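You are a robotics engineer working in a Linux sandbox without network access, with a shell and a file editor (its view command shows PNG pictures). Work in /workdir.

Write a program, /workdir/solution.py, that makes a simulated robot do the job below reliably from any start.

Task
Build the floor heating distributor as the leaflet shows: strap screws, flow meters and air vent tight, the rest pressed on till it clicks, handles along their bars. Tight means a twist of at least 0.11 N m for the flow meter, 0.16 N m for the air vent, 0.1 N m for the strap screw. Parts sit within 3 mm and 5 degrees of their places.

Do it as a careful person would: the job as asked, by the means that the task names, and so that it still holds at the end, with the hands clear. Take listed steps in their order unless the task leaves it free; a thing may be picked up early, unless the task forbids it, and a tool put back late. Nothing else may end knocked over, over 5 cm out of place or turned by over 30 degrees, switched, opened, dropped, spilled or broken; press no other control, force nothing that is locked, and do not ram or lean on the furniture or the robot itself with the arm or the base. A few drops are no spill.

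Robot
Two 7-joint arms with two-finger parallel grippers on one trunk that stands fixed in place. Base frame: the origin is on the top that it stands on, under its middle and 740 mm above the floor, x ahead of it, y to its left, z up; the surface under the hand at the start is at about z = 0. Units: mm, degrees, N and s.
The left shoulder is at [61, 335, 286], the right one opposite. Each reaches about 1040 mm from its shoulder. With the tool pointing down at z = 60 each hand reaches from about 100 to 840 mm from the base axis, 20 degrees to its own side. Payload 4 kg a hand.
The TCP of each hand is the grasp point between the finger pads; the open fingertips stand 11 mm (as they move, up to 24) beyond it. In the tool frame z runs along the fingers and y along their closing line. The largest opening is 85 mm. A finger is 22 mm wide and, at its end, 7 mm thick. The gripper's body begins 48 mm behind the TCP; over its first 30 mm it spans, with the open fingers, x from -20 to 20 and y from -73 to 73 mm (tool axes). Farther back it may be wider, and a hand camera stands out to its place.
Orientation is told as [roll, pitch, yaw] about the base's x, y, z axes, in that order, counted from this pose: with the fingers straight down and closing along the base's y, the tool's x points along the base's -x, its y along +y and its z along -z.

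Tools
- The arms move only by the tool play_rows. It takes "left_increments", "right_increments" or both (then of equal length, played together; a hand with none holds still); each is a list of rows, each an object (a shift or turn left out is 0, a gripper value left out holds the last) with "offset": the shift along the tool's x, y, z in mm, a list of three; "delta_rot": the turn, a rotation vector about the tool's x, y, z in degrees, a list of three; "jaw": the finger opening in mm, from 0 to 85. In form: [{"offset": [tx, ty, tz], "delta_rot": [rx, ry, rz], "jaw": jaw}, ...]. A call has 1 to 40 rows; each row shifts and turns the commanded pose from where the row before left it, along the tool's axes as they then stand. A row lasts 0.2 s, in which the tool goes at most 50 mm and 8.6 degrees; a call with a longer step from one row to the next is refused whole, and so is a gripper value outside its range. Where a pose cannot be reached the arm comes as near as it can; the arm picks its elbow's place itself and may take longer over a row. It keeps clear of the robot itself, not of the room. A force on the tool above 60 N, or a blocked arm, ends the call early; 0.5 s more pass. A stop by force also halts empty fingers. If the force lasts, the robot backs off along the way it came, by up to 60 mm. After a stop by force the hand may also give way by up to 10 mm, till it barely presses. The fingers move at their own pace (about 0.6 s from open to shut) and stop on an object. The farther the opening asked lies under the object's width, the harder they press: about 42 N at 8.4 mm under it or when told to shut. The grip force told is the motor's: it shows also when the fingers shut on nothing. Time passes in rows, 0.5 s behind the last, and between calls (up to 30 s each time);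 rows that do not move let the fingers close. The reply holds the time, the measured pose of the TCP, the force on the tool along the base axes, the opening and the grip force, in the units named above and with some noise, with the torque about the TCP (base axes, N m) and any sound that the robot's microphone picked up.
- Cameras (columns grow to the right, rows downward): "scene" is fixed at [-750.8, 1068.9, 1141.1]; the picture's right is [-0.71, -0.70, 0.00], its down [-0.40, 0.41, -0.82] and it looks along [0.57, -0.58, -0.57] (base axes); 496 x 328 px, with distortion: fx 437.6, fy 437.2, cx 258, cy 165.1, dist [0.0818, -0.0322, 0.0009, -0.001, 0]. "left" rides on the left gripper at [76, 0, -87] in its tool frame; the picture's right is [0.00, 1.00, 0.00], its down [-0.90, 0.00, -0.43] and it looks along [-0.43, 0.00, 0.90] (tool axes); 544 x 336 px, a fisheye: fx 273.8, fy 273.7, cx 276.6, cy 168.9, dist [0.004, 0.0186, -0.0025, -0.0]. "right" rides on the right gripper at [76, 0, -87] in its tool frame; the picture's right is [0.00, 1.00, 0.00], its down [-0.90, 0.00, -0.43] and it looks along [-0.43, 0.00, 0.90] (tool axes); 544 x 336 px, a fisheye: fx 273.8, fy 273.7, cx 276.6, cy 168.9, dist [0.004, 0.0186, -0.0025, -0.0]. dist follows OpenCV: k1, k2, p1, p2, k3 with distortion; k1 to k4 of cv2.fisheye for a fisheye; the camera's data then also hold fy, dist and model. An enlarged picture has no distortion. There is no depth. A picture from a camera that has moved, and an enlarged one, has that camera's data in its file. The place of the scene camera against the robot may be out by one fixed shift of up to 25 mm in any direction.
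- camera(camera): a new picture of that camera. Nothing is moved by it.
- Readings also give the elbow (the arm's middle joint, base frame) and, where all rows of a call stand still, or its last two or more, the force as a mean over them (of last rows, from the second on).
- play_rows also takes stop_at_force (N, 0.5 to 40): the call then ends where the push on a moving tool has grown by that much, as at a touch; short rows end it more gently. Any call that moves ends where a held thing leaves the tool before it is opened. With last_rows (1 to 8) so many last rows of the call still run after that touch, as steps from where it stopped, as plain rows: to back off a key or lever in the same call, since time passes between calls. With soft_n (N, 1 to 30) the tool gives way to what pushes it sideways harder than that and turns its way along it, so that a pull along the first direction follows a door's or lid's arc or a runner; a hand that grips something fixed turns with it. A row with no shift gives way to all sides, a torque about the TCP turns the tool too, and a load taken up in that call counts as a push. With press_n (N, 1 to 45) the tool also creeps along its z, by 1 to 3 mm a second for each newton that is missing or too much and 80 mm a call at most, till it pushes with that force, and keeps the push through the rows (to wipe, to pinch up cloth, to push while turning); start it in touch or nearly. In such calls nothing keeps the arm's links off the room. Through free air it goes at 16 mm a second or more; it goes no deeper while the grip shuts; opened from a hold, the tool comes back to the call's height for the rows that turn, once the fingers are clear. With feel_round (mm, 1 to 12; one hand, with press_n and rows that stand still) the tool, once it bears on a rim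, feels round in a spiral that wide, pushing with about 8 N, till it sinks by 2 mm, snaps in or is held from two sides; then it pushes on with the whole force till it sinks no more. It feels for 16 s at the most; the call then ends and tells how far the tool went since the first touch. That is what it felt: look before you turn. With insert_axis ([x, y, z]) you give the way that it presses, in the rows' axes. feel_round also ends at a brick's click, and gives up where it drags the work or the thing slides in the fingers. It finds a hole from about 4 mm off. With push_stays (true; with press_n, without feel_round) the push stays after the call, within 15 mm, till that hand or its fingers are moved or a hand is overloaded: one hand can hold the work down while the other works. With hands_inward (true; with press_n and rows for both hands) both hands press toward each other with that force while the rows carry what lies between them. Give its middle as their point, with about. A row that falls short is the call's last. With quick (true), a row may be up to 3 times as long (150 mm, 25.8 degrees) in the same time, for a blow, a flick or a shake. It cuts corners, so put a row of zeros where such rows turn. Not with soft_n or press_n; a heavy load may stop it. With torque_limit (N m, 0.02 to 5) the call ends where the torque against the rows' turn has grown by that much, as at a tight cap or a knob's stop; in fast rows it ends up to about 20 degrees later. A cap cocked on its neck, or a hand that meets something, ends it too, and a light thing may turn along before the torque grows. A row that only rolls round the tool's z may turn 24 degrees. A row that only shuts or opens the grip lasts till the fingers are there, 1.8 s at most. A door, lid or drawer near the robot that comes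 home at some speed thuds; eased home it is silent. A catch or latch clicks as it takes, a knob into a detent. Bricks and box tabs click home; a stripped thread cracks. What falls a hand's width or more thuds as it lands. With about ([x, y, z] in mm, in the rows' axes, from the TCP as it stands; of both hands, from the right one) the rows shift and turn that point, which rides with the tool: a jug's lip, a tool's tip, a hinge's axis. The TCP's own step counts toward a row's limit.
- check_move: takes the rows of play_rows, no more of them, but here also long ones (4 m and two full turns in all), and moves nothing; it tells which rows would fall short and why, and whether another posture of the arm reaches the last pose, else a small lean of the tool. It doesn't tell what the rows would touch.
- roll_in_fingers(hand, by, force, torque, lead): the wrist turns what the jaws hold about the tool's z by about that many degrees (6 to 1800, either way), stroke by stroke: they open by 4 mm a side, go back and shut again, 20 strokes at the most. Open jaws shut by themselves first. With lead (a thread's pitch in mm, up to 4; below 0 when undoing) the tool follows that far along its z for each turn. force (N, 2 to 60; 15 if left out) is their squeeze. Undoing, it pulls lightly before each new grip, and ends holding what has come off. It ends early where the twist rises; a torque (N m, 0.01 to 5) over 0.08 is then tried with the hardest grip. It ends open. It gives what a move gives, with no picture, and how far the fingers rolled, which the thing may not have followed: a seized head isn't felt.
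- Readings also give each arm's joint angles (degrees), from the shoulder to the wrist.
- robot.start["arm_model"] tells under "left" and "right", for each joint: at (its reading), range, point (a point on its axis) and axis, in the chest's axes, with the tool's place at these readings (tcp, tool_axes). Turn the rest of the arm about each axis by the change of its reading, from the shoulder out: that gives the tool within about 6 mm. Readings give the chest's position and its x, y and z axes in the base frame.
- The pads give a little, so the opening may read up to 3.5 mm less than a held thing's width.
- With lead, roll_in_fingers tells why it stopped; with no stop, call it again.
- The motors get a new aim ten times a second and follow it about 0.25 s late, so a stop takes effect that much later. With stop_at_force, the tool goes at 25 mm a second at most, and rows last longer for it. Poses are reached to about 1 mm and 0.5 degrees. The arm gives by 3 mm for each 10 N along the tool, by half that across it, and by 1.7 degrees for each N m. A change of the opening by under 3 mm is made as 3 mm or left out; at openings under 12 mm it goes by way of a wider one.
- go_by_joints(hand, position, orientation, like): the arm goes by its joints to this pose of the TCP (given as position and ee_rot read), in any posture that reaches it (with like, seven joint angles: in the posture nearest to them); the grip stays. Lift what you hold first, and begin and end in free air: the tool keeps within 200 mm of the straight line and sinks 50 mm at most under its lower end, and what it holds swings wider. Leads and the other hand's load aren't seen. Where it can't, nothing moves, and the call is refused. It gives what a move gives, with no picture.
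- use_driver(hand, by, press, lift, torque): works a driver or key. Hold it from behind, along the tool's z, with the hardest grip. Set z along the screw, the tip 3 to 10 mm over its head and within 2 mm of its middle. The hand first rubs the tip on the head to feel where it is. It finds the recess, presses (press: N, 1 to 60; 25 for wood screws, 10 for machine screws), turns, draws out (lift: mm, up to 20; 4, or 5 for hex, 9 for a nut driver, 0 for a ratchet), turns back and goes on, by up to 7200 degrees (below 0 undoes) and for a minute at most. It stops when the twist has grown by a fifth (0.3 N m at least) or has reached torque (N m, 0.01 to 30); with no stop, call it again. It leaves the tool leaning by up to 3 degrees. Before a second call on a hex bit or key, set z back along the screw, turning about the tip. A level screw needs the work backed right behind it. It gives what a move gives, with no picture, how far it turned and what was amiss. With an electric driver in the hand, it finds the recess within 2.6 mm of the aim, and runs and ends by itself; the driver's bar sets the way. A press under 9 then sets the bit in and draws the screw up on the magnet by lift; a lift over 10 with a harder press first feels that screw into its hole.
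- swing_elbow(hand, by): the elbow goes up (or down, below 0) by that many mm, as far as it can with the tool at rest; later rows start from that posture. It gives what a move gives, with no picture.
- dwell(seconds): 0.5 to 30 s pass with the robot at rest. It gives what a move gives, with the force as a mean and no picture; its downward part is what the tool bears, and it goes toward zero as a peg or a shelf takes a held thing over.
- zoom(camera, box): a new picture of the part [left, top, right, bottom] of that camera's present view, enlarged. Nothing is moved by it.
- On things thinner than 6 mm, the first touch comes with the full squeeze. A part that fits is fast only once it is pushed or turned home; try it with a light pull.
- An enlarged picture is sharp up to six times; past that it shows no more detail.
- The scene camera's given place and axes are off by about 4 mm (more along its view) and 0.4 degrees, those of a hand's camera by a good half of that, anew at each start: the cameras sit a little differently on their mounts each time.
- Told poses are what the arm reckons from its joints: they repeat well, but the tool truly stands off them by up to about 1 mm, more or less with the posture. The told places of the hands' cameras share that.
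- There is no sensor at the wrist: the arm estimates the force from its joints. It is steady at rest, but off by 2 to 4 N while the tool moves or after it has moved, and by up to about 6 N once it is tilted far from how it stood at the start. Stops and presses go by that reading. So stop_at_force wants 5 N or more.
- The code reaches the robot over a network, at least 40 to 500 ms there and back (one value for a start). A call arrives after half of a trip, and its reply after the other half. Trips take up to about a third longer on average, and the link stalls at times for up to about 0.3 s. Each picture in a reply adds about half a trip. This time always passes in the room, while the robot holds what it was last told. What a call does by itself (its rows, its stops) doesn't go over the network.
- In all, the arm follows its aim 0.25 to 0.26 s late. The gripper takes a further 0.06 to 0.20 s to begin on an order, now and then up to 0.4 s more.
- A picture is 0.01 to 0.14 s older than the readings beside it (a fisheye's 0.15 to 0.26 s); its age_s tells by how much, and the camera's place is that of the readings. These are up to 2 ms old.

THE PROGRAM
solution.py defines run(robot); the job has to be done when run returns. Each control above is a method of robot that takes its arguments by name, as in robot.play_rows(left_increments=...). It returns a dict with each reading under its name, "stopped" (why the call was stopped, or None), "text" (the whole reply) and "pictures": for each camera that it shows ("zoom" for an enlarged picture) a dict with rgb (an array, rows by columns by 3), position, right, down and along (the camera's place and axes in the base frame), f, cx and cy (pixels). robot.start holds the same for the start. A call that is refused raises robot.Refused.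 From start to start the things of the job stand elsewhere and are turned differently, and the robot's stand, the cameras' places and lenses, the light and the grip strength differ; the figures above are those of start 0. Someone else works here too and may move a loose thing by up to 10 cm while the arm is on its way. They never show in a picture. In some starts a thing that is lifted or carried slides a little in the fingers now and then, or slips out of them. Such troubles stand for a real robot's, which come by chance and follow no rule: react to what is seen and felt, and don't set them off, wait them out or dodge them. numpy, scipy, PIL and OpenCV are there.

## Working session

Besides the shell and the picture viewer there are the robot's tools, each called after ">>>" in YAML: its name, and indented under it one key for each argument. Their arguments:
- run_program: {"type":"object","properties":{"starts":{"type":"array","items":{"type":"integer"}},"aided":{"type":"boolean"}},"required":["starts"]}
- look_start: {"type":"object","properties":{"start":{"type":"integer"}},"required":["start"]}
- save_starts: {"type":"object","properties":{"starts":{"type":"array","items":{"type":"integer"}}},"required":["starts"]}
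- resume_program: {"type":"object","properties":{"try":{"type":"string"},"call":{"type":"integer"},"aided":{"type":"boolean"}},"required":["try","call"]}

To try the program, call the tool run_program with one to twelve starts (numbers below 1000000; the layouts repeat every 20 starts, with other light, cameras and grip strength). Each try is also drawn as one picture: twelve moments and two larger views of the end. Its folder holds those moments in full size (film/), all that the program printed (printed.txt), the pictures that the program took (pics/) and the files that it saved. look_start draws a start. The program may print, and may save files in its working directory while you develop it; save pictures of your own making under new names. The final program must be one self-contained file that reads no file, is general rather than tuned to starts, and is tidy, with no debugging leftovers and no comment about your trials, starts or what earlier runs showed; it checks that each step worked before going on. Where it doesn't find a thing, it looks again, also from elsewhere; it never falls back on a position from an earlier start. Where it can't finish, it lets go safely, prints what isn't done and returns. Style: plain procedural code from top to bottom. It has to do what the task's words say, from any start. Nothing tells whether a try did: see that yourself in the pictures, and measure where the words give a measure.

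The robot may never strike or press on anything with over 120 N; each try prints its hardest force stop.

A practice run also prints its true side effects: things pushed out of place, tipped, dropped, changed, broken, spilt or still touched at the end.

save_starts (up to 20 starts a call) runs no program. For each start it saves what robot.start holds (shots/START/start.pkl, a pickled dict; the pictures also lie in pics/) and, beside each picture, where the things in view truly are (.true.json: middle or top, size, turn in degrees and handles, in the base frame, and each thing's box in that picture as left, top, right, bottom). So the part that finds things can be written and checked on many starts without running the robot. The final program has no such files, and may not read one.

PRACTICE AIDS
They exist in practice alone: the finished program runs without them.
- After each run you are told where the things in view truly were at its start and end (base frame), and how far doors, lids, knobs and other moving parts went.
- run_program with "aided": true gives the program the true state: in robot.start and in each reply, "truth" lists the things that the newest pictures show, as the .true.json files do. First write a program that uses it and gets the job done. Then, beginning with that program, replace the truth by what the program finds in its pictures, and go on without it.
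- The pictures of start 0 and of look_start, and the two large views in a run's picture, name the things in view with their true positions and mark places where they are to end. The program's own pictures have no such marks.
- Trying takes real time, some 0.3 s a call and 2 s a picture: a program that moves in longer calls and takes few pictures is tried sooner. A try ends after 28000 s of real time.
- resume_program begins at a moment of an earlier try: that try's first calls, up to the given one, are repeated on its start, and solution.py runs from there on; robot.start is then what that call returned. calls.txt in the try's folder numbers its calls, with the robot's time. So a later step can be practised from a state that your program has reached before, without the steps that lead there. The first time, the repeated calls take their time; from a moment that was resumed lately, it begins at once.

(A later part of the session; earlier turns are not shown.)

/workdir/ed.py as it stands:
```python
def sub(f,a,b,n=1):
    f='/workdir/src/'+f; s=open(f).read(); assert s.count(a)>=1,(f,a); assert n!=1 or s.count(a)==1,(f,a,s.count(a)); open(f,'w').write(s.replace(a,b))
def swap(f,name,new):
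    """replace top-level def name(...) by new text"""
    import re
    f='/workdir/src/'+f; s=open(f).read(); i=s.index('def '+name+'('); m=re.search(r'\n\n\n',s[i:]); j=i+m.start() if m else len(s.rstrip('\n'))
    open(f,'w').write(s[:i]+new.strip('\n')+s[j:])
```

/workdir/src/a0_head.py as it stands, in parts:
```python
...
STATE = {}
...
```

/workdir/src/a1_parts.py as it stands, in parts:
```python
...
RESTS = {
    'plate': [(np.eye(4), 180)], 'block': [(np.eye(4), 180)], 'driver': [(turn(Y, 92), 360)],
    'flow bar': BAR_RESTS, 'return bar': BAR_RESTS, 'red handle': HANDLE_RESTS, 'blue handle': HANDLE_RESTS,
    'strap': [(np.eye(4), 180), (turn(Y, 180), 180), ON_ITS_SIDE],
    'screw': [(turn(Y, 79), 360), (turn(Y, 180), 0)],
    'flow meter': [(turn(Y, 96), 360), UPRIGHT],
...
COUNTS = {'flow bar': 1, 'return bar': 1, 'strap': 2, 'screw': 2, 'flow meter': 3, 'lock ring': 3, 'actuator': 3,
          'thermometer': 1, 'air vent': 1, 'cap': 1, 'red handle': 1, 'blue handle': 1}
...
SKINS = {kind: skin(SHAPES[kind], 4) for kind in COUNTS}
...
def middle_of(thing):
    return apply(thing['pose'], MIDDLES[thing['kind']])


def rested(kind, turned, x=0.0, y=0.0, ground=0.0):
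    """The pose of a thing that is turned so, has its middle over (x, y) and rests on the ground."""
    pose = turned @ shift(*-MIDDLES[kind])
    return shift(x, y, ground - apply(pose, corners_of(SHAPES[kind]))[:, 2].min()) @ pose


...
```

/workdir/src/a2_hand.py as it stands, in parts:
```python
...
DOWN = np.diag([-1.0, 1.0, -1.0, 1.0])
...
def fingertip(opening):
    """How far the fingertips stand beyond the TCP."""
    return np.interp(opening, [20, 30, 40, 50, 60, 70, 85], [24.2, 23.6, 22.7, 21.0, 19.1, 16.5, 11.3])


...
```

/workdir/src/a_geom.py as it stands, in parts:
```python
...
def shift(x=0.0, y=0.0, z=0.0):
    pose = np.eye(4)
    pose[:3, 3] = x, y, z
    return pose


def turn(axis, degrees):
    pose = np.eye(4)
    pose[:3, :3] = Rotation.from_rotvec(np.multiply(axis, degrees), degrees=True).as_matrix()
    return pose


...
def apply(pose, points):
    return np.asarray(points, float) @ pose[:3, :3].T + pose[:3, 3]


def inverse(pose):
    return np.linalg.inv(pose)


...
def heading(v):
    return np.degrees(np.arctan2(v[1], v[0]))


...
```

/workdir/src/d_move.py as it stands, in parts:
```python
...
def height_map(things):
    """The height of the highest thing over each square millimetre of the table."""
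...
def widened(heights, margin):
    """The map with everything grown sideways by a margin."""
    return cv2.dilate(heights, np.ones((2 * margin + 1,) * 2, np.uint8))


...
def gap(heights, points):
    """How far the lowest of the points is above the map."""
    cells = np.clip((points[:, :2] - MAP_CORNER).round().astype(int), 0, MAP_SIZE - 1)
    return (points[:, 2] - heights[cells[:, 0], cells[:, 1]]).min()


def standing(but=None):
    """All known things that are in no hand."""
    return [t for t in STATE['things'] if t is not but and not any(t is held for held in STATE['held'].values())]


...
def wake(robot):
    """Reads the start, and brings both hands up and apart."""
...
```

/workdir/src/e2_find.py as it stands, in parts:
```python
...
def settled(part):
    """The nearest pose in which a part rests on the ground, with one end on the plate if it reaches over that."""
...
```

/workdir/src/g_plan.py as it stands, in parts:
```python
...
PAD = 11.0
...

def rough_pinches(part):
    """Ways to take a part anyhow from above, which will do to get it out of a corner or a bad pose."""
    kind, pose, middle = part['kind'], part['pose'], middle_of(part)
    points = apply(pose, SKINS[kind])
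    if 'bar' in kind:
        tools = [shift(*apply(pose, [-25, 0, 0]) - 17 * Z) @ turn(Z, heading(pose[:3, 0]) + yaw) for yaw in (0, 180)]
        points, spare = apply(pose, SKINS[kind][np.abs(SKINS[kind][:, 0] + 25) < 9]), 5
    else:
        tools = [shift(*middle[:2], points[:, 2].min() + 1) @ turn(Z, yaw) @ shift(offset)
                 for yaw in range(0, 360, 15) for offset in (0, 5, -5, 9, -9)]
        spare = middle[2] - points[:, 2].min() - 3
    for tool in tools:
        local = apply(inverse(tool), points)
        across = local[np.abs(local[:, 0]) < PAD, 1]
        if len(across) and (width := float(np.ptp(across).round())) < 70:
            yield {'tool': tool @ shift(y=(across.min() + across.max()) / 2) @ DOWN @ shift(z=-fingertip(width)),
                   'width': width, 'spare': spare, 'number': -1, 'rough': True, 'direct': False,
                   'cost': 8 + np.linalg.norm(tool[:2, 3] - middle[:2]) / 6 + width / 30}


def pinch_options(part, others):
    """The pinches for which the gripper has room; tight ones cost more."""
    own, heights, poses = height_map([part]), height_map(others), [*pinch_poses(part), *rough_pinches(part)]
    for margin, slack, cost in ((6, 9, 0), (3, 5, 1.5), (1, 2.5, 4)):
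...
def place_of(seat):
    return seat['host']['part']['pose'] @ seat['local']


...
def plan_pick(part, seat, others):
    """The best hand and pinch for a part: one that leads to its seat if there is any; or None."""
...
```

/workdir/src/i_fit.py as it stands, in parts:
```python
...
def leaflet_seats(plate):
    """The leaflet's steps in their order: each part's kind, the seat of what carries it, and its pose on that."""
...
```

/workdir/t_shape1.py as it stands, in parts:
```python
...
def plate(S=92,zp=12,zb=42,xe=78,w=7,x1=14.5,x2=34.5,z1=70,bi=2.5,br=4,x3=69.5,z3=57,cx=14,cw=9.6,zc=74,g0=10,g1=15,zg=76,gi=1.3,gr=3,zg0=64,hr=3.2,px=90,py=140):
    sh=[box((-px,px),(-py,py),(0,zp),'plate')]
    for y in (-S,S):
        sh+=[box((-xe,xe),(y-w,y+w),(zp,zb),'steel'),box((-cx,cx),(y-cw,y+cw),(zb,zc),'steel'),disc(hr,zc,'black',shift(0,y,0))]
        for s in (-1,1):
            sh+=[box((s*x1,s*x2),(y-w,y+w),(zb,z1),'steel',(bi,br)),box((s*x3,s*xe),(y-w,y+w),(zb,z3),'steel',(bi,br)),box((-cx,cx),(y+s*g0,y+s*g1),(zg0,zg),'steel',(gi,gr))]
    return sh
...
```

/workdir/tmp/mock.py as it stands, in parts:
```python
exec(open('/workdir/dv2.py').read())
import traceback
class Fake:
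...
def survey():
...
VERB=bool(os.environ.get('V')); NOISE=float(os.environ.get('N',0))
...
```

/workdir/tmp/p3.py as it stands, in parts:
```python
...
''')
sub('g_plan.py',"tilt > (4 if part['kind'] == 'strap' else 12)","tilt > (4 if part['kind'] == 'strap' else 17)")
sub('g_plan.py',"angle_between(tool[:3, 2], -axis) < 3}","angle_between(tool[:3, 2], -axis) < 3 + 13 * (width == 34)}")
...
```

```bash
cd /workdir && cat > tmp/p4.py <<'E'
import sys; sys.path.insert(0,'/workdir')
from ed import *
swap('g_plan.py','rough_pinches','''
def rough_pinches(part):
    """Ways to take a part anyhow from above, which will do to get it out of a corner or a bad pose."""
    kind, pose, middle = part['kind'], part['pose'], middle_of(part)
    points = apply(pose, SKINS[kind])
    if 'bar' in kind:
        tips = [shift(*apply(pose, [-25, 0, 0]) - 17 * Z) @ turn(Z, heading(pose[:3, 0]) + yaw) for yaw in (0, 180)]
        points, spare = apply(pose, SKINS[kind][np.abs(SKINS[kind][:, 0] + 25) < 9]), 5
    else:
        tips = [shift(*middle[:2], points[:, 2].min() + 1) @ turn(Z, yaw) @ shift(offset)
                for yaw in range(0, 360, 15) for offset in (0, 5, -5, 9, -9)]
        spare = middle[2] - points[:, 2].min() - 3
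    for tip in tips:
        local = apply(inverse(tip), points)
        across = local[np.abs(local[:, 0]) < PAD, 1]
        width, aside = float(np.ptp(across).round()) if len(across) else 99, np.linalg.norm(tip[:2, 3] - middle[:2])
        for pitch in (0, 25, -25, 45, -45)[:(width < 70) * (5 if aside < 1 or 'bar' in kind else 1)]:
            edge = PAD * pitch / 45 * ('bar' not in kind)
            tool = tip @ shift(0, across.min() + np.ptp(across) / 2, (PAD - abs(edge)) * np.sin(np.radians(abs(pitch))))
            yield {'tool': tool @ DOWN @ turn(Y, pitch) @ shift(edge, 0, -fingertip(width)), 'width': width,
                   'spare': spare, 'number': -1, 'rough': True, 'direct': False,
                   'cost': 8 + aside / 6 + width / 30 + abs(pitch) / 12}
''')
E
python tmp/p4.py; cat > tmp/rests.py <<'E'
# every kind in every rest at random spots: can it be picked, and does it lead on?
src=open('/workdir/tmp/mock.py').read(); exec(src.split("VERB=bool")[0]); VERB=False
import collections
K=int(sys.argv[1]); N=int(sys.argv[2]); rng=np.random.default_rng(K); R=Fake(K); EV=[]; PICK=[]
wake(R); plate=survey(); STATE['things']=[t for t in STATE['things'] if t['kind'] not in COUNTS]
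seats=leaflet_seats(plate); seen=set()
for seat in seats:
    kind=seat['kind']
    if kind not in seen and kind!='red handle':
        seen.add(kind); hm=widened(height_map(standing()),1)
        for n,(turned,_) in enumerate(RESTS[kind]):
            res=collections.Counter(); bad=[]
            for i in range(N):
                while True:
                    spot=np.array([rng.uniform(90,600),plate['pose'][1,3]+rng.uniform(-520,520)])
                    pose=settled({'kind':kind,'pose':rested(kind,turn(Z,rng.uniform(0,360))@turned,*spot)})
                    if gap(hm,apply(pose,SKINS[kind]))>-0.5: break
                part={'kind':kind,'pose':pose}; plan=plan_pick(part,seat,standing())
                res['none' if plan is None else 'on' if plan['leads on'] else 'rough' if plan['rough'] else 'aside']+=1
                if plan is None: bad.append((spot-[0,plate['pose'][1,3]]).round().astype(int).tolist())
            print(kind,n,dict(res),bad,flush=True)
    part={'kind':kind,'pose':place_of(seat),'seat':seat}; seat['part']=part; STATE['things'].append(part)
print('plate',plate['pose'][:2,3].round())
E
(timeout 560 python tmp/rests.py 0 14 > tmp/rA.txt 2>&1 & timeout 560 python tmp/rests.py 4 14 > tmp/rB.txt 2>&1; wait); paste -d'|' tmp/rA.txt tmp/rB.txt | tr -d "'{}:" | cut -c1-230
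```

```text
flow bar 0 on 13, aside 1 []|flow bar 0 on 14 []
flow bar 1 on 14 []|flow bar 1 on 13, aside 1 []
flow bar 2 on 13, aside 1 []|flow bar 2 on 10, none 1, aside 2, rough 1 [[258, 298]]
flow bar 3 on 13, rough 1 []|flow bar 3 on 7, rough 3, aside 3, none 1 [[411, 119]]
flow bar 4 rough 4, none 2, on 8 [[95, -216], [153, 362]]|flow bar 4 on 12, rough 2 []
flow bar 5 on 14 []|flow bar 5 on 14 []
return bar 0 on 12, aside 2 []|return bar 0 on 14 []
return bar 1 aside 2, on 11, none 1 [[211, 48]]|return bar 1 on 12, none 1, aside 1 [[129, -178]]
return bar 2 on 13, aside 1 []|return bar 2 on 11, aside 3 []
return bar 3 on 12, rough 2 []|return bar 3 on 12, rough 1, none 1 [[147, -444]]
return bar 4 on 8, rough 4, aside 2 []|return bar 4 none 1, on 6, aside 5, rough 2 [[197, -106]]
return bar 5 on 14 []|return bar 5 on 14 []
strap 0 aside 4, on 10 []|strap 0 on 14 []
strap 1 on 12, rough 2 []|strap 1 on 9, rough 5 []
strap 2 rough 3, on 11 []|strap 2 on 12, rough 2 []
screw 0 on 9, aside 4, rough 1 []|screw 0 on 8, rough 2, aside 3, none 1 [[97, 126]]
screw 1 on 9, rough 4, none 1 [[319, -65]]|screw 1 rough 1, on 13 []
flow meter 0 on 12, aside 1, none 1 [[325, 150]]|flow meter 0 on 13, aside 1 []
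flow meter 1 on 10, aside 4 []|flow meter 1 on 11, aside 3 []
lock ring 0 on 10, none 1, aside 3 [[314, -136]]|lock ring 0 on 13, aside 1 []
lock ring 1 none 2, on 10, aside 2 [[330, -145], [590, 215]]|lock ring 1 on 13, aside 1 []
actuator 0 on 14 []|actuator 0 on 14 []
actuator 1 aside 2, on 12 []|actuator 1 on 14 []
actuator 2 on 14 []|actuator 2 on 14 []
thermometer 0 on 10, aside 4 []|thermometer 0 on 11, none 1, aside 2 [[313, 1]]
thermometer 1 on 13, none 1 [[314, -19]]|thermometer 1 on 14 []
thermometer 2 on 13, aside 1 []|thermometer 2 on 12, aside 2 []
thermometer 3 on 9, aside 3, rough 1, none 1 [[315, 28]]|thermometer 3 on 11, aside 2, rough 1 []
air vent 0 aside 1, on 12, none 1 [[309, -6]]|air vent 0 on 13, aside 1 []
air vent 1 on 13, aside 1 []|air vent 1 on 13, aside 1 []
cap 0 on 13, aside 1 []|cap 0 on 9, aside 3, none 2 [[235, -5], [122, -475]]
cap 1 on 9, aside 5 []|cap 1 on 10, rough 3, aside 1 []
blue handle 0 on 12, rough 1, aside 1 []|blue handle 0 aside 6, on 8 []
blue handle 1 on 13, aside 1 []|blue handle 1 on 11, aside 3 []
blue handle 2 on 13, aside 1 []|blue handle 2 on 10, aside 2, rough 2 []
plate [319. -42.]|plate [317. 159.]
```

```bash
cd /workdir && ls && wc -l src/* && cat mk.sh && cat src/a0_head.py src/a_geom.py src/a1_parts.py
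```

```text
__pycache__
dev.py
devlog.py
dv.py
dv2.py
ed.py
lg.sh
lib0.py
mk.sh
mont.py
old
pics
runs
shots
solution.py
src
start0
t_cal.py
t_run.py
t_run2.py
t_shape1.py
t_shape2.py
t_shape3.py
tmp
    25 src/a0_head.py
   116 src/a1_parts.py
    31 src/a2_hand.py
   135 src/a_geom.py
   133 src/b_fit.py
    84 src/c_arm.py
   274 src/d_move.py
    92 src/e1_look.py
   286 src/e2_find.py
   124 src/f_survey.py
   216 src/g_plan.py
   295 src/h_handle.py
   184 src/i_fit.py
   119 src/z_run.py
  2114 total
#!/bin/sh
# usage: ./mk.sh extra.py...   (src files in order, dev helpers, then the extras);  ./mk.sh final  (no dev lines)
cd /workdir; F="src/a0_head.py src/a_geom.py src/a1_parts.py src/a2_hand.py $(ls src/[b-z]*.py | LC_ALL=C sort)"
if [ "$1" = final ]; then cat $F | grep -v '#dev$' > solution.py; else cat $F devlog.py "$@" > solution.py; fi
python -m py_compile solution.py
"""Builds the floor heating distributor of the leaflet with two arms.

The parts are found by laying their known shapes on the hand cameras' pictures. Each is picked up, handed over to
the other hand where it has to be turned upright, set on its seat, and pressed or screwed home.
"""
import functools
import itertools

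import cv2
import numpy as np
import scipy.fft
from scipy.sparse.csgraph import dijkstra
from scipy.spatial import ConvexHull, cKDTree
from scipy.spatial.transform import Rotation

X, Y, Z = np.eye(3)
HANDS = ('left', 'right')
SIDE = {'left': 1, 'right': -1}
OTHER = {'left': 'right', 'right': 'left'}
UPPER_ARM, FOREARM, WRIST = 421.0, 314.5, 309.5
STATE = {}


class Trouble(Exception):
    """A step did not work out."""


# ---------------------------------------------------------------- poses (4 x 4 matrices, mm)

def unit(v):
    return v / np.maximum(np.linalg.norm(v, axis=-1, keepdims=True), 1e-9)


def shift(x=0.0, y=0.0, z=0.0):
    pose = np.eye(4)
    pose[:3, 3] = x, y, z
    return pose


def turn(axis, degrees):
    pose = np.eye(4)
    pose[:3, :3] = Rotation.from_rotvec(np.multiply(axis, degrees), degrees=True).as_matrix()
    return pose


def frame(origin, z, y):
    """The pose with this z axis and with its y axis as near to the given one as can be."""
    pose = shift(*origin)
    pose[:3, 2] = unit(np.array(z, float))
    pose[:3, 0] = unit(np.cross(y, z))
    pose[:3, 1] = np.cross(pose[:3, 2], pose[:3, 0])
    return pose


def apply(pose, points):
    return np.asarray(points, float) @ pose[:3, :3].T + pose[:3, 3]


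def inverse(pose):
    return np.linalg.inv(pose)


def rotvec(matrix):
    return Rotation.from_matrix(matrix[:3, :3]).as_rotvec(degrees=True)


def angle_between(a, b):
    return np.degrees(np.arccos(np.clip(unit(a) @ unit(b), -1, 1)))


def heading(v):
    return np.degrees(np.arctan2(v[1], v[0]))


def wrap(degrees, period=360):
    return (degrees + period / 2) % period - period / 2


# ---------------------------------------------------------------- shapes, as lists of convex pieces

def piece(points, colour):
    """A convex piece: its corners, its planes, and its edges with the normals of the two faces."""
    points = np.asarray(points, float)
    hull = ConvexHull(points)
    edges = []
    for face, corners in enumerate(hull.simplices):
        for k, other in enumerate(hull.neighbors[face]):
            normals = hull.equations[[face, other], :3]
            if face < other and normals[0] @ normals[1] < 0.9999:
                edges.append([*points[np.delete(corners, k)], *normals])
    return {'corners': points[hull.vertices], 'planes': np.unique(hull.equations.round(5), axis=0),
            'faces': points[hull.simplices], 'edges': np.array(edges), 'colour': colour}


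def box(xs, ys, zs, colour, bevel=None):
    """A box; a bevel (inset, rise) adds a narrowing top."""
    points = list(itertools.product(xs, ys, zs))
    if bevel:
        inset = np.array([bevel[0], -bevel[0]])
        points += itertools.product(np.sort(xs) + inset, np.sort(ys) + inset, [max(zs) + bevel[1]])
    return piece(points, colour)


def lathe(profile, colour, sides=24, at=np.eye(4)):
    """A body turned about z from (z, radius) pairs; six sides make a hexagon."""
    angles = np.arange(sides) * 2 * np.pi / sides
    return piece(apply(at, [(r * np.cos(a), r * np.sin(a), z) for z, r in profile for a in angles]), colour)


def disc(radius, z, colour, at=np.eye(4)):
    return lathe([(z - 0.02, radius), (z + 0.02, radius)], colour, at=at)


def corners_of(shape):
    return np.concatenate([p['corners'] for p in shape])


def skin(shape, spacing):
    """Points all over a shape's surface."""
    points = []
    for a, b, c in np.concatenate([p['faces'] for p in shape]):
        u, v = (np.linspace(0, 1, int(np.linalg.norm(side) / spacing * 1.5) + 2) for side in (b - a, c - a))
        u, v = (g.reshape(-1, 1) for g in np.meshgrid(u, v))
        points.append(a + u * (b - a) + (1 - u) * v * (c - a))
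    points = np.concatenate(points)
    return np.r_[corners_of(shape), points[np.unique((points / spacing).round(), axis=0, return_index=True)[1]]]


def cast(shape, starts, rays):
    """How far along each ray the shape begins, and with which piece; infinity and -1 for a ray that misses."""
    nearest, which = np.full(len(rays), np.inf), np.full(len(rays), -1)
    for k, p in enumerate(shape):
        slope = rays @ p['planes'][:, :3].T
        cross = -(starts @ p['planes'][:, :3].T + p['planes'][:, 3] + 0.01) / np.where(slope == 0, 1e-9, slope)
        enter, leave = np.where(slope < 0, cross, 0).max(1), np.where(slope >= 0, cross, np.inf).min(1)
        hit = (enter < leave) & (enter < nearest)
        nearest[hit], which[hit] = enter[hit], k
    return nearest, which


def hidden(shape, points, eye):
    """Which of the points a shape hides from the eye (all in the shape's frame)."""
    return cast(shape, eye, unit(points - eye))[0] < np.linalg.norm(points - eye, axis=1) - 0.25


def outline(shape, eye, spacing):
    """Points on the edges that the eye sees, with the edges' directions (in the shape's frame)."""
    a, b, n1, n2 = np.concatenate([p['edges'] for p in shape]).transpose(1, 0, 2)
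    view = unit(eye - (a + b) / 2)
    face1, face2 = (n1 * view).sum(1), (n2 * view).sum(1)
    crease = ((n1 * n2).sum(1) < 0.87) & (np.minimum(face1, face2) > 0.12)
    keep = crease | ((face1 > 0) != (face2 > 0))
    a, b = a[keep], b[keep]
    ends = np.r_[0, np.cumsum(np.linalg.norm(b - a, axis=1))]
    along = np.arange(spacing / 2, ends[-1], spacing)
    k = np.searchsorted(ends, along) - 1
    way = unit(b - a)[k]
    points = a[k] + way * (along - ends[k])[:, None]
    seen = ~hidden(shape, points, eye)
    return points[seen], way[seen]


# ---------------------------------------------------------------- the parts, each in its own frame (z up as fitted)

def plate_shape():
    shape = [box((-95, 95), (-170, 170), (0, 12), 'plate')]
    for y in (-92, 92):
        shape += [box((-78, 78), (y - 8, y + 8), (12, 42), 'steel'), disc(2.9, 74.6, 'black', shift(0, y, 0)),
                  box((-14, 14), (y - 9.4, y + 9.4), (42, 74.6), 'steel')]
        for s in (-1, 1):
            shape += [box((s * 14, s * 34.3), (y - 8, y + 8), (42, 70.4), 'steel', (2.8, 3.3)),
                      box((s * 69.6, s * 78), (y - 8, y + 8), (42, 57.4), 'steel', (2.8, 3.3)),
                      box((-14, 14), (y + s * 9.6, y + s * 15.6), (66, 77.9), 'steel', (1.7, 2.1))]
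    return shape


def bar_shape(label, port):
    """The origin is in the middle of the section at the middle port; the ball valve is toward -x."""
    section = [(sy * y, sz * z) for sy in (-1, 1) for sz in (-1, 1) for y, z in ((17, 15), (16, 16))]
    level = turn(Y, 90) @ turn(Z, 30)
    shape = [piece([(x, y, z) for x in (-121, 145) for y, z in section], 'steel'),
             lathe([(16, 6.7), (24.8, 6.7), (26, 5.5)], 'brass', at=shift(128)),
             lathe([(0, 9), (25, 9)], 'steel', at=shift(-142)),
             box((-145.8, -138.2), (-3.8, 3.8), (25, 31.2), 'brass', (1.2, 1.8)),
             lathe([(-130, 19), (-121, 19)], 'brass', 6, level), lathe([(-154, 16), (-130, 16)], 'steel', at=level),
             lathe([(-164, 19), (-154, 19)], 'steel', 6, level)]
    for s in (-1, 1):
        shape += [box((s * 79.8, s * 82.8), (-20, 20), (-19.4, 14.5), 'steel'),
                  box((-72, 72), (s * 16.8, s * 17.1), (-4, 4), label)]
    for x in (-50, 0, 50):
        shape += [lathe(port, 'brass', at=shift(x)), lathe([(-39.2, 10.4), (-16, 10.4)], 'brass', at=shift(x))]
    return shape


def handle_shape(colour):
    wing = ((8.9, 3.3), (26.5, 8.4), (26.5, 21), (15, 21), (8.9, 14))
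    return [box((-8.9, 8.9), (-8.9, 8.9), (0, 14), colour)] + [
        piece([(s * x, y, z) for x, z in wing for y in (-3, 3)], colour) for s in (-1, 1)]


SHAPES = {
    'plate': plate_shape(),
    'flow bar': bar_shape('red', [(16, 6), (25.3, 6), (26.5, 4.8)]),
    'return bar': bar_shape('blue', [(16, 14.7), (23.8, 14.7), (25, 13.5)]),
    'strap': [box((-9, 9), (-73, 73), (10.7, 14.9), 'steel'), disc(3.35, 14.9, 'any')] + [
        box((-9, 9), (s * 69.7, s * 73), (0, 10.7), 'steel') for s in (-1, 1)],
    'screw': [lathe([(0, 2.2), (1, 2.9), (16, 2.9)], 'dull'), lathe([(16, 5.4), (19, 5.4), (20, 4.3)], 'steel'),
              disc(3.15, 20, 'any')],
    'flow meter': [lathe([(0, 12.7), (12.2, 12.7)], 'brass', 6, turn(Z, 30)),
                   lathe([(12.2, 10), (24, 10), (27, 7.6)], 'black'), lathe([(27, 7.5), (58, 7.5), (61, 5)], 'white'),
                   lathe([(51, 7.6), (54, 7.6)], 'red')],
    'lock ring': [lathe([(0, 14.6), (15, 14.6)], 'red'), disc(11.2, 15, 'any'), disc(11.2, 0, 'any')],
    'actuator': [lathe([(0, 19), (11, 19)], 'steel'), lathe([(11, 20), (42.7, 20), (48, 17)], 'white'),
                 lathe([(48, 11), (52, 11)], 'blue')],
    'thermometer': [lathe([(0, 12.5), (12, 12.5)], 'black'), lathe([(12, 20), (26.5, 20)], 'steel'),
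                    disc(18.7, 26.5, 'white')],
    'air vent': [lathe([(0, 14), (12, 14)], 'brass', 6, turn(Z, 30)), lathe([(12, 16), (43, 16), (47, 13.2)], 'brass'),
                 lathe([(47, 3.5), (53, 3.5)], 'brass')],
    'cap': [lathe([(0, 6.9), (14, 6.9)], 'black')],
    'red handle': handle_shape('red'),
    'blue handle': handle_shape('blue'),
    'leaflet': [piece([(x, y, z) for x, z in ((0, 0), (151, 266), (160, 266), (160, 0)) for y in (-210, 210)], 'steel')],
    'cradle': [box((-102, 102), (-20, 20), (0, 5), 'wood')] + [
        box((s * 88, s * 102), (-21, 21), (0, 29), 'wood') for s in (-1, 1)],
    'block': [box((-14, 14), (-45, 45), (0, 16), 'wood')] + [disc(2.8, 16, 'any', shift(0, y)) for y in (-25, 25)],
    'driver': [lathe([(0, 11), (4, 15), (14, 16)], 'brass'), lathe([(14, 16), (76, 15)], 'black'),
               lathe([(76, 13), (96, 13), (102, 7)], 'brass'), lathe([(102, 3), (204, 3)], 'steel')],
    'unseen': [box((-100, 800), (-800, 800), (0, 90), 'any'), box((490, 800), (-420, 420), (0, 280), 'any')],
}

# How each thing can rest, the usual way first: its turn from upright, and the turn about the vertical after which
# it looks the same.
ON_ITS_SIDE, UPRIGHT = (turn(Y, 90), 360), (np.eye(4), 0)
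BAR_RESTS = [(turn(X, roll), 360) for roll in (0, 90, -90, 64, -64, 180)]
HANDLE_RESTS = [(np.eye(4), 180), (turn(X, 180), 180), (turn(X, 90), 360)]
RESTS = {
    'plate': [(np.eye(4), 180)], 'block': [(np.eye(4), 180)], 'driver': [(turn(Y, 92), 360)],
    'flow bar': BAR_RESTS, 'return bar': BAR_RESTS, 'red handle': HANDLE_RESTS, 'blue handle': HANDLE_RESTS,
    'strap': [(np.eye(4), 180), (turn(Y, 180), 180), ON_ITS_SIDE],
    'screw': [(turn(Y, 79), 360), (turn(Y, 180), 0)],
    'flow meter': [(turn(Y, 96), 360), UPRIGHT],
    'lock ring': [UPRIGHT, (turn(Y, 90), 180)],
    'actuator': [ON_ITS_SIDE, UPRIGHT, (turn(Y, 180), 0)],
    'thermometer': [UPRIGHT, (turn(Y, 180), 0), ON_ITS_SIDE, (turn(Y, 58), 360)],
    'air vent': [ON_ITS_SIDE, UPRIGHT],
    'cap': [UPRIGHT, (turn(Y, 90), 180)],
}
COUNTS = {'flow bar': 1, 'return bar': 1, 'strap': 2, 'screw': 2, 'flow meter': 3, 'lock ring': 3, 'actuator': 3,
          'thermometer': 1, 'air vent': 1, 'cap': 1, 'red handle': 1, 'blue handle': 1}
SPINS = {**dict.fromkeys(COUNTS, 15), 'flow bar': 360, 'return bar': 360, 'strap': 180, 'red handle': 180,
         'blue handle': 180}
SKINS = {kind: skin(SHAPES[kind], 4) for kind in COUNTS}
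MIDDLES = {kind: (corners_of(shape).min(0) + corners_of(shape).max(0)) / 2 for kind, shape in SHAPES.items()}
LENGTHS = {kind: np.ptp(corners_of(shape), axis=0).max() for kind, shape in SHAPES.items()}


def middle_of(thing):
    return apply(thing['pose'], MIDDLES[thing['kind']])


def rested(kind, turned, x=0.0, y=0.0, ground=0.0):
    """The pose of a thing that is turned so, has its middle over (x, y) and rests on the ground."""
    pose = turned @ shift(*-MIDDLES[kind])
    return shift(x, y, ground - apply(pose, corners_of(SHAPES[kind]))[:, 2].min()) @ pose


def resting_up(kind, wish, rests=None):
    """Of the directions in a thing that can point up in its first few rests, the one nearest to a wished one."""
    ups = [turn(Z, spin)[:3, :3] @ turned[2, :3]
           for turned, _ in RESTS[kind][:rests] for spin in range(0, 360, SPINS[kind])]
    return max(ups, key=lambda up: up @ wish)


def tipped(a, b, most=180):
    """The least turn that takes one direction to another, or at most that many degrees toward it."""
    return turn(unit(np.cross(a, b)), min(angle_between(a, b), most))
```

```bash
cd /workdir && cat src/a2_hand.py src/b_fit.py src/c_arm.py
```

```text
# ---------------------------------------------------------------- the gripper, in the tool's frame

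DOWN = np.diag([-1.0, 1.0, -1.0, 1.0])
CAMERA = frame([76, 0, -87], [-0.4305, 0, 0.9026], [-0.9026, 0, -0.4305])
PALM = [box((-19.5, 19.5), (-42, 42), (-100, -48), 'black'), lathe([(-360, 47), (-150, 47), (-100, 39)], 'black', 12),
        box((-54, -34), (-20, 20), (-119, -83), 'black'), box((38, 96), (-13, 13), (-120, -83), 'black'),
        box((30, 72), (-45, 45), (-160, -134), 'white')]


def fingertip(opening):
    """How far the fingertips stand beyond the TCP."""
    return np.interp(opening, [20, 30, 40, 50, 60, 70, 85], [24.2, 23.6, 22.7, 21.0, 19.1, 16.5, 11.3])


@functools.cache
def finger_shape(opening):
    half, tip = opening / 2, fingertip(opening)
    links = [(14, half, tip - 37.5), (14, half + 13.5, tip - 37.5), (14, half + 26 + opening / 13, tip - 46),
             (19.5, 68, -58), (19.5, 69, -92), (19.5, 12, -92), (19.5, 12, -50)]
    return [part for s in (-1, 1) for part in (
        box((-11, 11), (s * half, s * (half + 7)), (tip - 37.5, tip), 'black'),
        box((-8, 8), (s * (half + 7), s * (half + 13)), (tip - 37.5, tip - 6), 'black'),
        piece([(side * x, s * y, z) for side in (-1, 1) for x, y, z in links], 'black'))]


@functools.cache
def gripper_skin(opening):
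    fingers = finger_shape(opening)
    return np.r_[skin(fingers[:2] + fingers[3:5], 3.5), skin(fingers[2::3] + PALM[:1], 8), skin(PALM[1:], 14)]


# ---------------------------------------------------------------- pictures and fitting shapes to them

def project(view, points):
    """Pixels of base-frame points in an enlarged picture."""
    q = apply(inverse(view['pose']), points)
    return view['centre'] + view['f'] * q[..., :2] / np.maximum(q[..., 2:], 1.0)


def on_plane(view, pixels, z):
    """Where the rays through these pixels meet the level z."""
    rays = np.c_[(np.atleast_2d(pixels) - view['centre']) / view['f'], np.ones(len(np.atleast_2d(pixels)))]
    rays = rays @ view['pose'][:3, :3].T
    eye = view['pose'][:3, 3]
    return eye + rays * ((z - eye[2]) / np.minimum(rays[:, 2], -0.05))[:, None]


def sample(image, pixels):
    """The image's values at pixels of any array shape."""
    count = pixels.size // 2
    grid = np.resize(pixels.astype(np.float32), (count // 512 + 1, 512, 2))
    values = cv2.remap(image, grid, None, cv2.INTER_LINEAR).reshape(-1, *image.shape[2:])
    return values[:count].reshape(pixels.shape[:-1] + image.shape[2:])


def colour_planes(rgb):
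    """The logarithms of brightness and of two colour ratios."""
    r, g, b = cv2.split(cv2.log(cv2.GaussianBlur(rgb.astype(np.float32), (0, 0), 1.1) + 14))
    return cv2.merge([(r + g + b) / 3, r - g, g - b])


def plane_gradients(rgb):
    """Gradients along a picture's two axes; colour counts more than shade."""
    planes = colour_planes(rgb) * np.float32([1, 1.8, 1.8])
    return [cv2.Sobel(planes, -1, dx, 1 - dx, scale=0.125) for dx in (1, 0)]


def remembered(work):
    """Keeps what is worked out from a view, though only for the last few pictures, to spare memory."""
    kept = []

    def fetch(view):
        if not any(view['rgb'] is rgb for rgb, _ in kept):
            kept[:] = kept[-2:] + [(view['rgb'], work(view))]
        return next(value for rgb, value in kept if view['rgb'] is rgb)
    return fetch


@remembered
def gradients(view):
    return plane_gradients(view['rgb'])


def edge_search(view, shape, pose, reach, count):
    """For points on the shape's outline: the picture's strongest edges across it, within reach (mm)."""
    eye = apply(inverse(pose), view['pose'][:3, 3])
    corners = corners_of(shape)
    scale = view['f'] / np.linalg.norm(corners.mean(0) - eye)
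    points, way = outline(shape, eye, max(2.5 / scale, np.ptp(corners, axis=0).sum() * 4 / count))
    points, way = apply(pose, points), way @ pose[:3, :3].T
    pixels = project(view, points)
    tangent = project(view, points + 0.1 * way) - pixels
    free = (sample(view['free'], pixels) > 0) & (np.linalg.norm(tangent, axis=1) > 0.02 * scale)
    for screen, place in view.get('screens', ()):
        free &= ~hidden(screen, apply(inverse(place), points), apply(inverse(place), view['pose'][:3, 3]))
    points, pixels, tangent = points[free], pixels[free], unit(tangent[free])
    normal = tangent[:, ::-1] * [1, -1]
    steps = np.arange(-int(reach * scale) - 3, int(reach * scale) + 4)
    line = pixels[:, None] + steps[:, None] * normal[:, None]
    gx, gy = (sample(g, line) for g in gradients(view))
    across = np.linalg.norm(gx * normal[:, None, :1] + gy * normal[:, None, 1:], axis=2)
    along = np.linalg.norm(gx * tangent[:, None, :1] + gy * tangent[:, None, 1:], axis=2)
    before, here, after = across[:, :-2], across[:, 1:-1], across[:, 2:]
    power = np.maximum(here - 1.5 * along[:, 1:-1], 0) * (here >= before) * (here > after)
    offset = steps[1:-1] + 0.5 * (before - after) / np.minimum(before - 2 * here + after, -1e-6)
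    best = np.argsort(-power, axis=1)[:, :5]
    power, offset = np.take_along_axis(power, best, 1), np.take_along_axis(offset, best, 1)
    return {'points': points, 'pixels': pixels, 'normal': normal, 'scale': scale,
            'offset': np.clip(offset, steps[0], steps[-1]), 'strength': power ** 2 / (power ** 2 + 0.035 ** 2)}


def twisted(pivot, twist):
    """The base-frame motion that shifts by twist[:3] and turns by twist[3:] (degrees) in the pivot's frame."""
    return pivot @ shift(*twist[:3]) @ turn(twist[3:], 1) @ inverse(pivot)


def solve_edges(found, slopes, reach, stiffness, strain=0.0):
    """The change of the unknowns that lays most outline points on edges, sought with a narrowing window.

    Springs of the given stiffness, stretched by strain already, hold the unknowns back."""
    offset = np.concatenate([f['offset'] / f['scale'] for f in found])
    strength = np.concatenate([f['strength'] for f in found])
    pixel = np.concatenate([np.full(len(f['offset']), 1 / f['scale']) for f in found])
    slopes = np.concatenate(slopes)
    change = np.zeros(slopes.shape[1])
    for width in reach * np.geomspace(0.6, 0.15, 9):
        miss = offset - (slopes @ change)[:, None]
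        pull = strength * np.exp(-0.5 * (miss / np.maximum(width, 0.8 * pixel)[:, None]) ** 2)
        pull /= pull.sum(1, keepdims=True) + 0.25
        normal_matrix = slopes.T @ (slopes * pull.sum(1)[:, None]) + np.diag(stiffness)
        change += np.linalg.solve(normal_matrix, slopes.T @ (pull * miss).sum(1) - stiffness * (strain + change))
    return change


def edge_slopes(view, found, motions):
    """How far (mm) each small motion carries the outline points across their edges."""
    return np.stack([((project(view, apply(m, found['points'])) - found['pixels']) * found['normal']).sum(1)
                     for m in motions], axis=1) / found['scale']


def edge_score(found):
    """The share of outline points that lie on an edge."""
    hits = [(f['strength'] * (np.abs(f['offset']) < max(1.6, 0.45 * f['scale']))).max(1, initial=0) for f in found]
    return np.concatenate(hits).sum() / max(sum(map(len, hits)), 20)


def fit(views, shape, pose, free, reaches=(4, 2, 1), axes=np.eye(4), count=400, spread=(4, 14)):
    """Moves a shape till its outline lies on the views' edges; returns its pose and the score.

    free lists what may change: 0 to 2 are shifts along, 3 to 5 turns about the given axes. spread tells
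    how far the pose is likely to be off, in mm and in degrees."""
    stiffness, strain = np.where(np.array(free) < 3, *spread) ** -2.0, 0.0
    for reach in reaches:
        pivot = shift(*apply(pose, corners_of(shape).mean(0)))
        pivot[:3, :3] = axes[:3, :3]
        motions = [twisted(pivot, 0.1 * np.eye(6)[k]) for k in free]
        found = [edge_search(view, shape, pose, reach, count) for view in views]
        slopes = [10 * edge_slopes(view, f, motions) for view, f in zip(views, found)]
        twist = np.zeros(6)
        twist[list(free)] = solve_edges(found, slopes, reach, stiffness, strain)
        pose, strain = twisted(pivot, twist) @ pose, strain + twist[list(free)]
    return pose, edge_score([edge_search(view, shape, pose, 0.6, count) for view in views])


# ---------------------------------------------------------------- the arms' kinematics

def arm_pose(hand, joints):
    """The tool's pose at these joint angles, and each joint's point and axis."""
    model = STATE['model'][hand]
    pose, points, axes = shift(*STATE['chest']), [], []
    for point, axis, angle in zip(model['point'], model['axis'], np.radians(joints - model['at'])):
        points.append(pose[:3, :3] @ point + pose[:3, 3])
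        axes.append(pose[:3, :3] @ axis)
        step = np.eye(4)
        step[:3, :3] = cv2.Rodrigues(axis * angle)[0]
        step[:3, 3] = point - step[:3, :3] @ point
        pose = pose @ step
    return pose @ model['tool'], np.array(points), np.array(axes)


def follow(hand, joints, goal, steps=3, weights=np.ones(7)):
    """The joint angles that reach the goal with the least change, or None."""
    for _ in range(steps):
        pose, points, axes = arm_pose(hand, joints)
        error = np.r_[(goal[:3, 3] - pose[:3, 3]) / 300, cv2.Rodrigues(goal[:3, :3] @ pose[:3, :3].T)[0].ravel()]
        if np.linalg.norm(error) < 0.002:
            return joints
        jacobian = np.r_[np.cross(axes, pose[:3, 3] - points).T / 300, axes.T] * weights
        change = weights * (jacobian.T @ np.linalg.solve(jacobian @ jacobian.T + 1e-3 * np.eye(6), error))
        joints = joints + np.degrees(change) * min(1, 0.6 / np.abs(change).max())
    return joints if np.linalg.norm(error) < 0.02 else None


def joint_room(hand, joints):
    """Degrees left to the nearest joint limit; the elbow needs least."""
    low, high = STATE['model'][hand]['range'].T
    return (np.minimum(joints - low, high - joints) * [1, 1, 1, 3, 1.5, 1.5, 0.7]).min()


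def wrist_reach(hand, tool):
    """The way from the shoulder to the wrist."""
    return apply(tool, [0, 0, -WRIST]) - STATE['chest'] - STATE['model'][hand]['point'][1]


def postures(hand, goal):
    """Elbow-up postures that reach the goal clear of the joint limits, the plainest first."""
    reach = wrist_reach(hand, goal)
    span = np.linalg.norm(reach)
    if not 255 < span < 722:
        return
    elbow = 180 - np.degrees(np.arccos((UPPER_ARM ** 2 + FOREARM ** 2 - span ** 2) / (2 * UPPER_ARM * FOREARM)))
    lean = angle_between(reach, Z) - np.degrees(np.arcsin(FOREARM * np.sin(np.radians(elbow)) / span))
    for swivel, (roll, bend) in itertools.product((0, 35, -35), ((0, 50), (0, -50), (90, 50), (-90, 50))):
        joints = np.array([-SIDE[hand] * heading(reach), lean, swivel, elbow, roll, bend, 0.0])
        pose, _, axes = arm_pose(hand, joints)
        joints[6] = rotvec(goal @ inverse(pose)) @ axes[6]
        joints = follow(hand, joints, goal, 25, np.array([1, 1, 0, 1, 1, 1, 1.0]))
        if joints is not None:
            joints = wrap(joints)
            if joint_room(hand, joints) > 10 and abs(joints[4]) < 125 and abs(joints[1]) < 95:
                yield joints


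def between(start, goal, step=40.0, turn_step=8.0):
    """Poses along the straight way from one pose to another."""
    tip = np.cross(start[:3, 2], goal[:3, 2])
    tip = unit(tip) * angle_between(start[:3, 2], goal[:3, 2])
    spin = rotvec(inverse(turn(tip, 1) @ start) @ goal)[2]
    way = goal[:3, 3] - start[:3, 3]
    count = int(max(np.linalg.norm(way) / step, np.hypot(np.linalg.norm(tip), spin) / turn_step)) + 1
    poses = []
    for share in np.arange(1, count + 1) / count:
        poses.append(turn(tip, share) @ start @ turn(Z, spin * share))
        poses[-1][:3, 3] = start[:3, 3] + way * share
    return poses


def rehearse(hand, joints, poses, room=6):
    """The joint angles along these poses, or None where a joint would come near its limit."""
    least, track = min(room, joint_room(hand, joints) - 1), []
    for pose in poses:
        joints = follow(hand, joints, pose, 6)
        if joints is None or joint_room(hand, joints) < least:
            return None
        track.append(joints)
    return track
```

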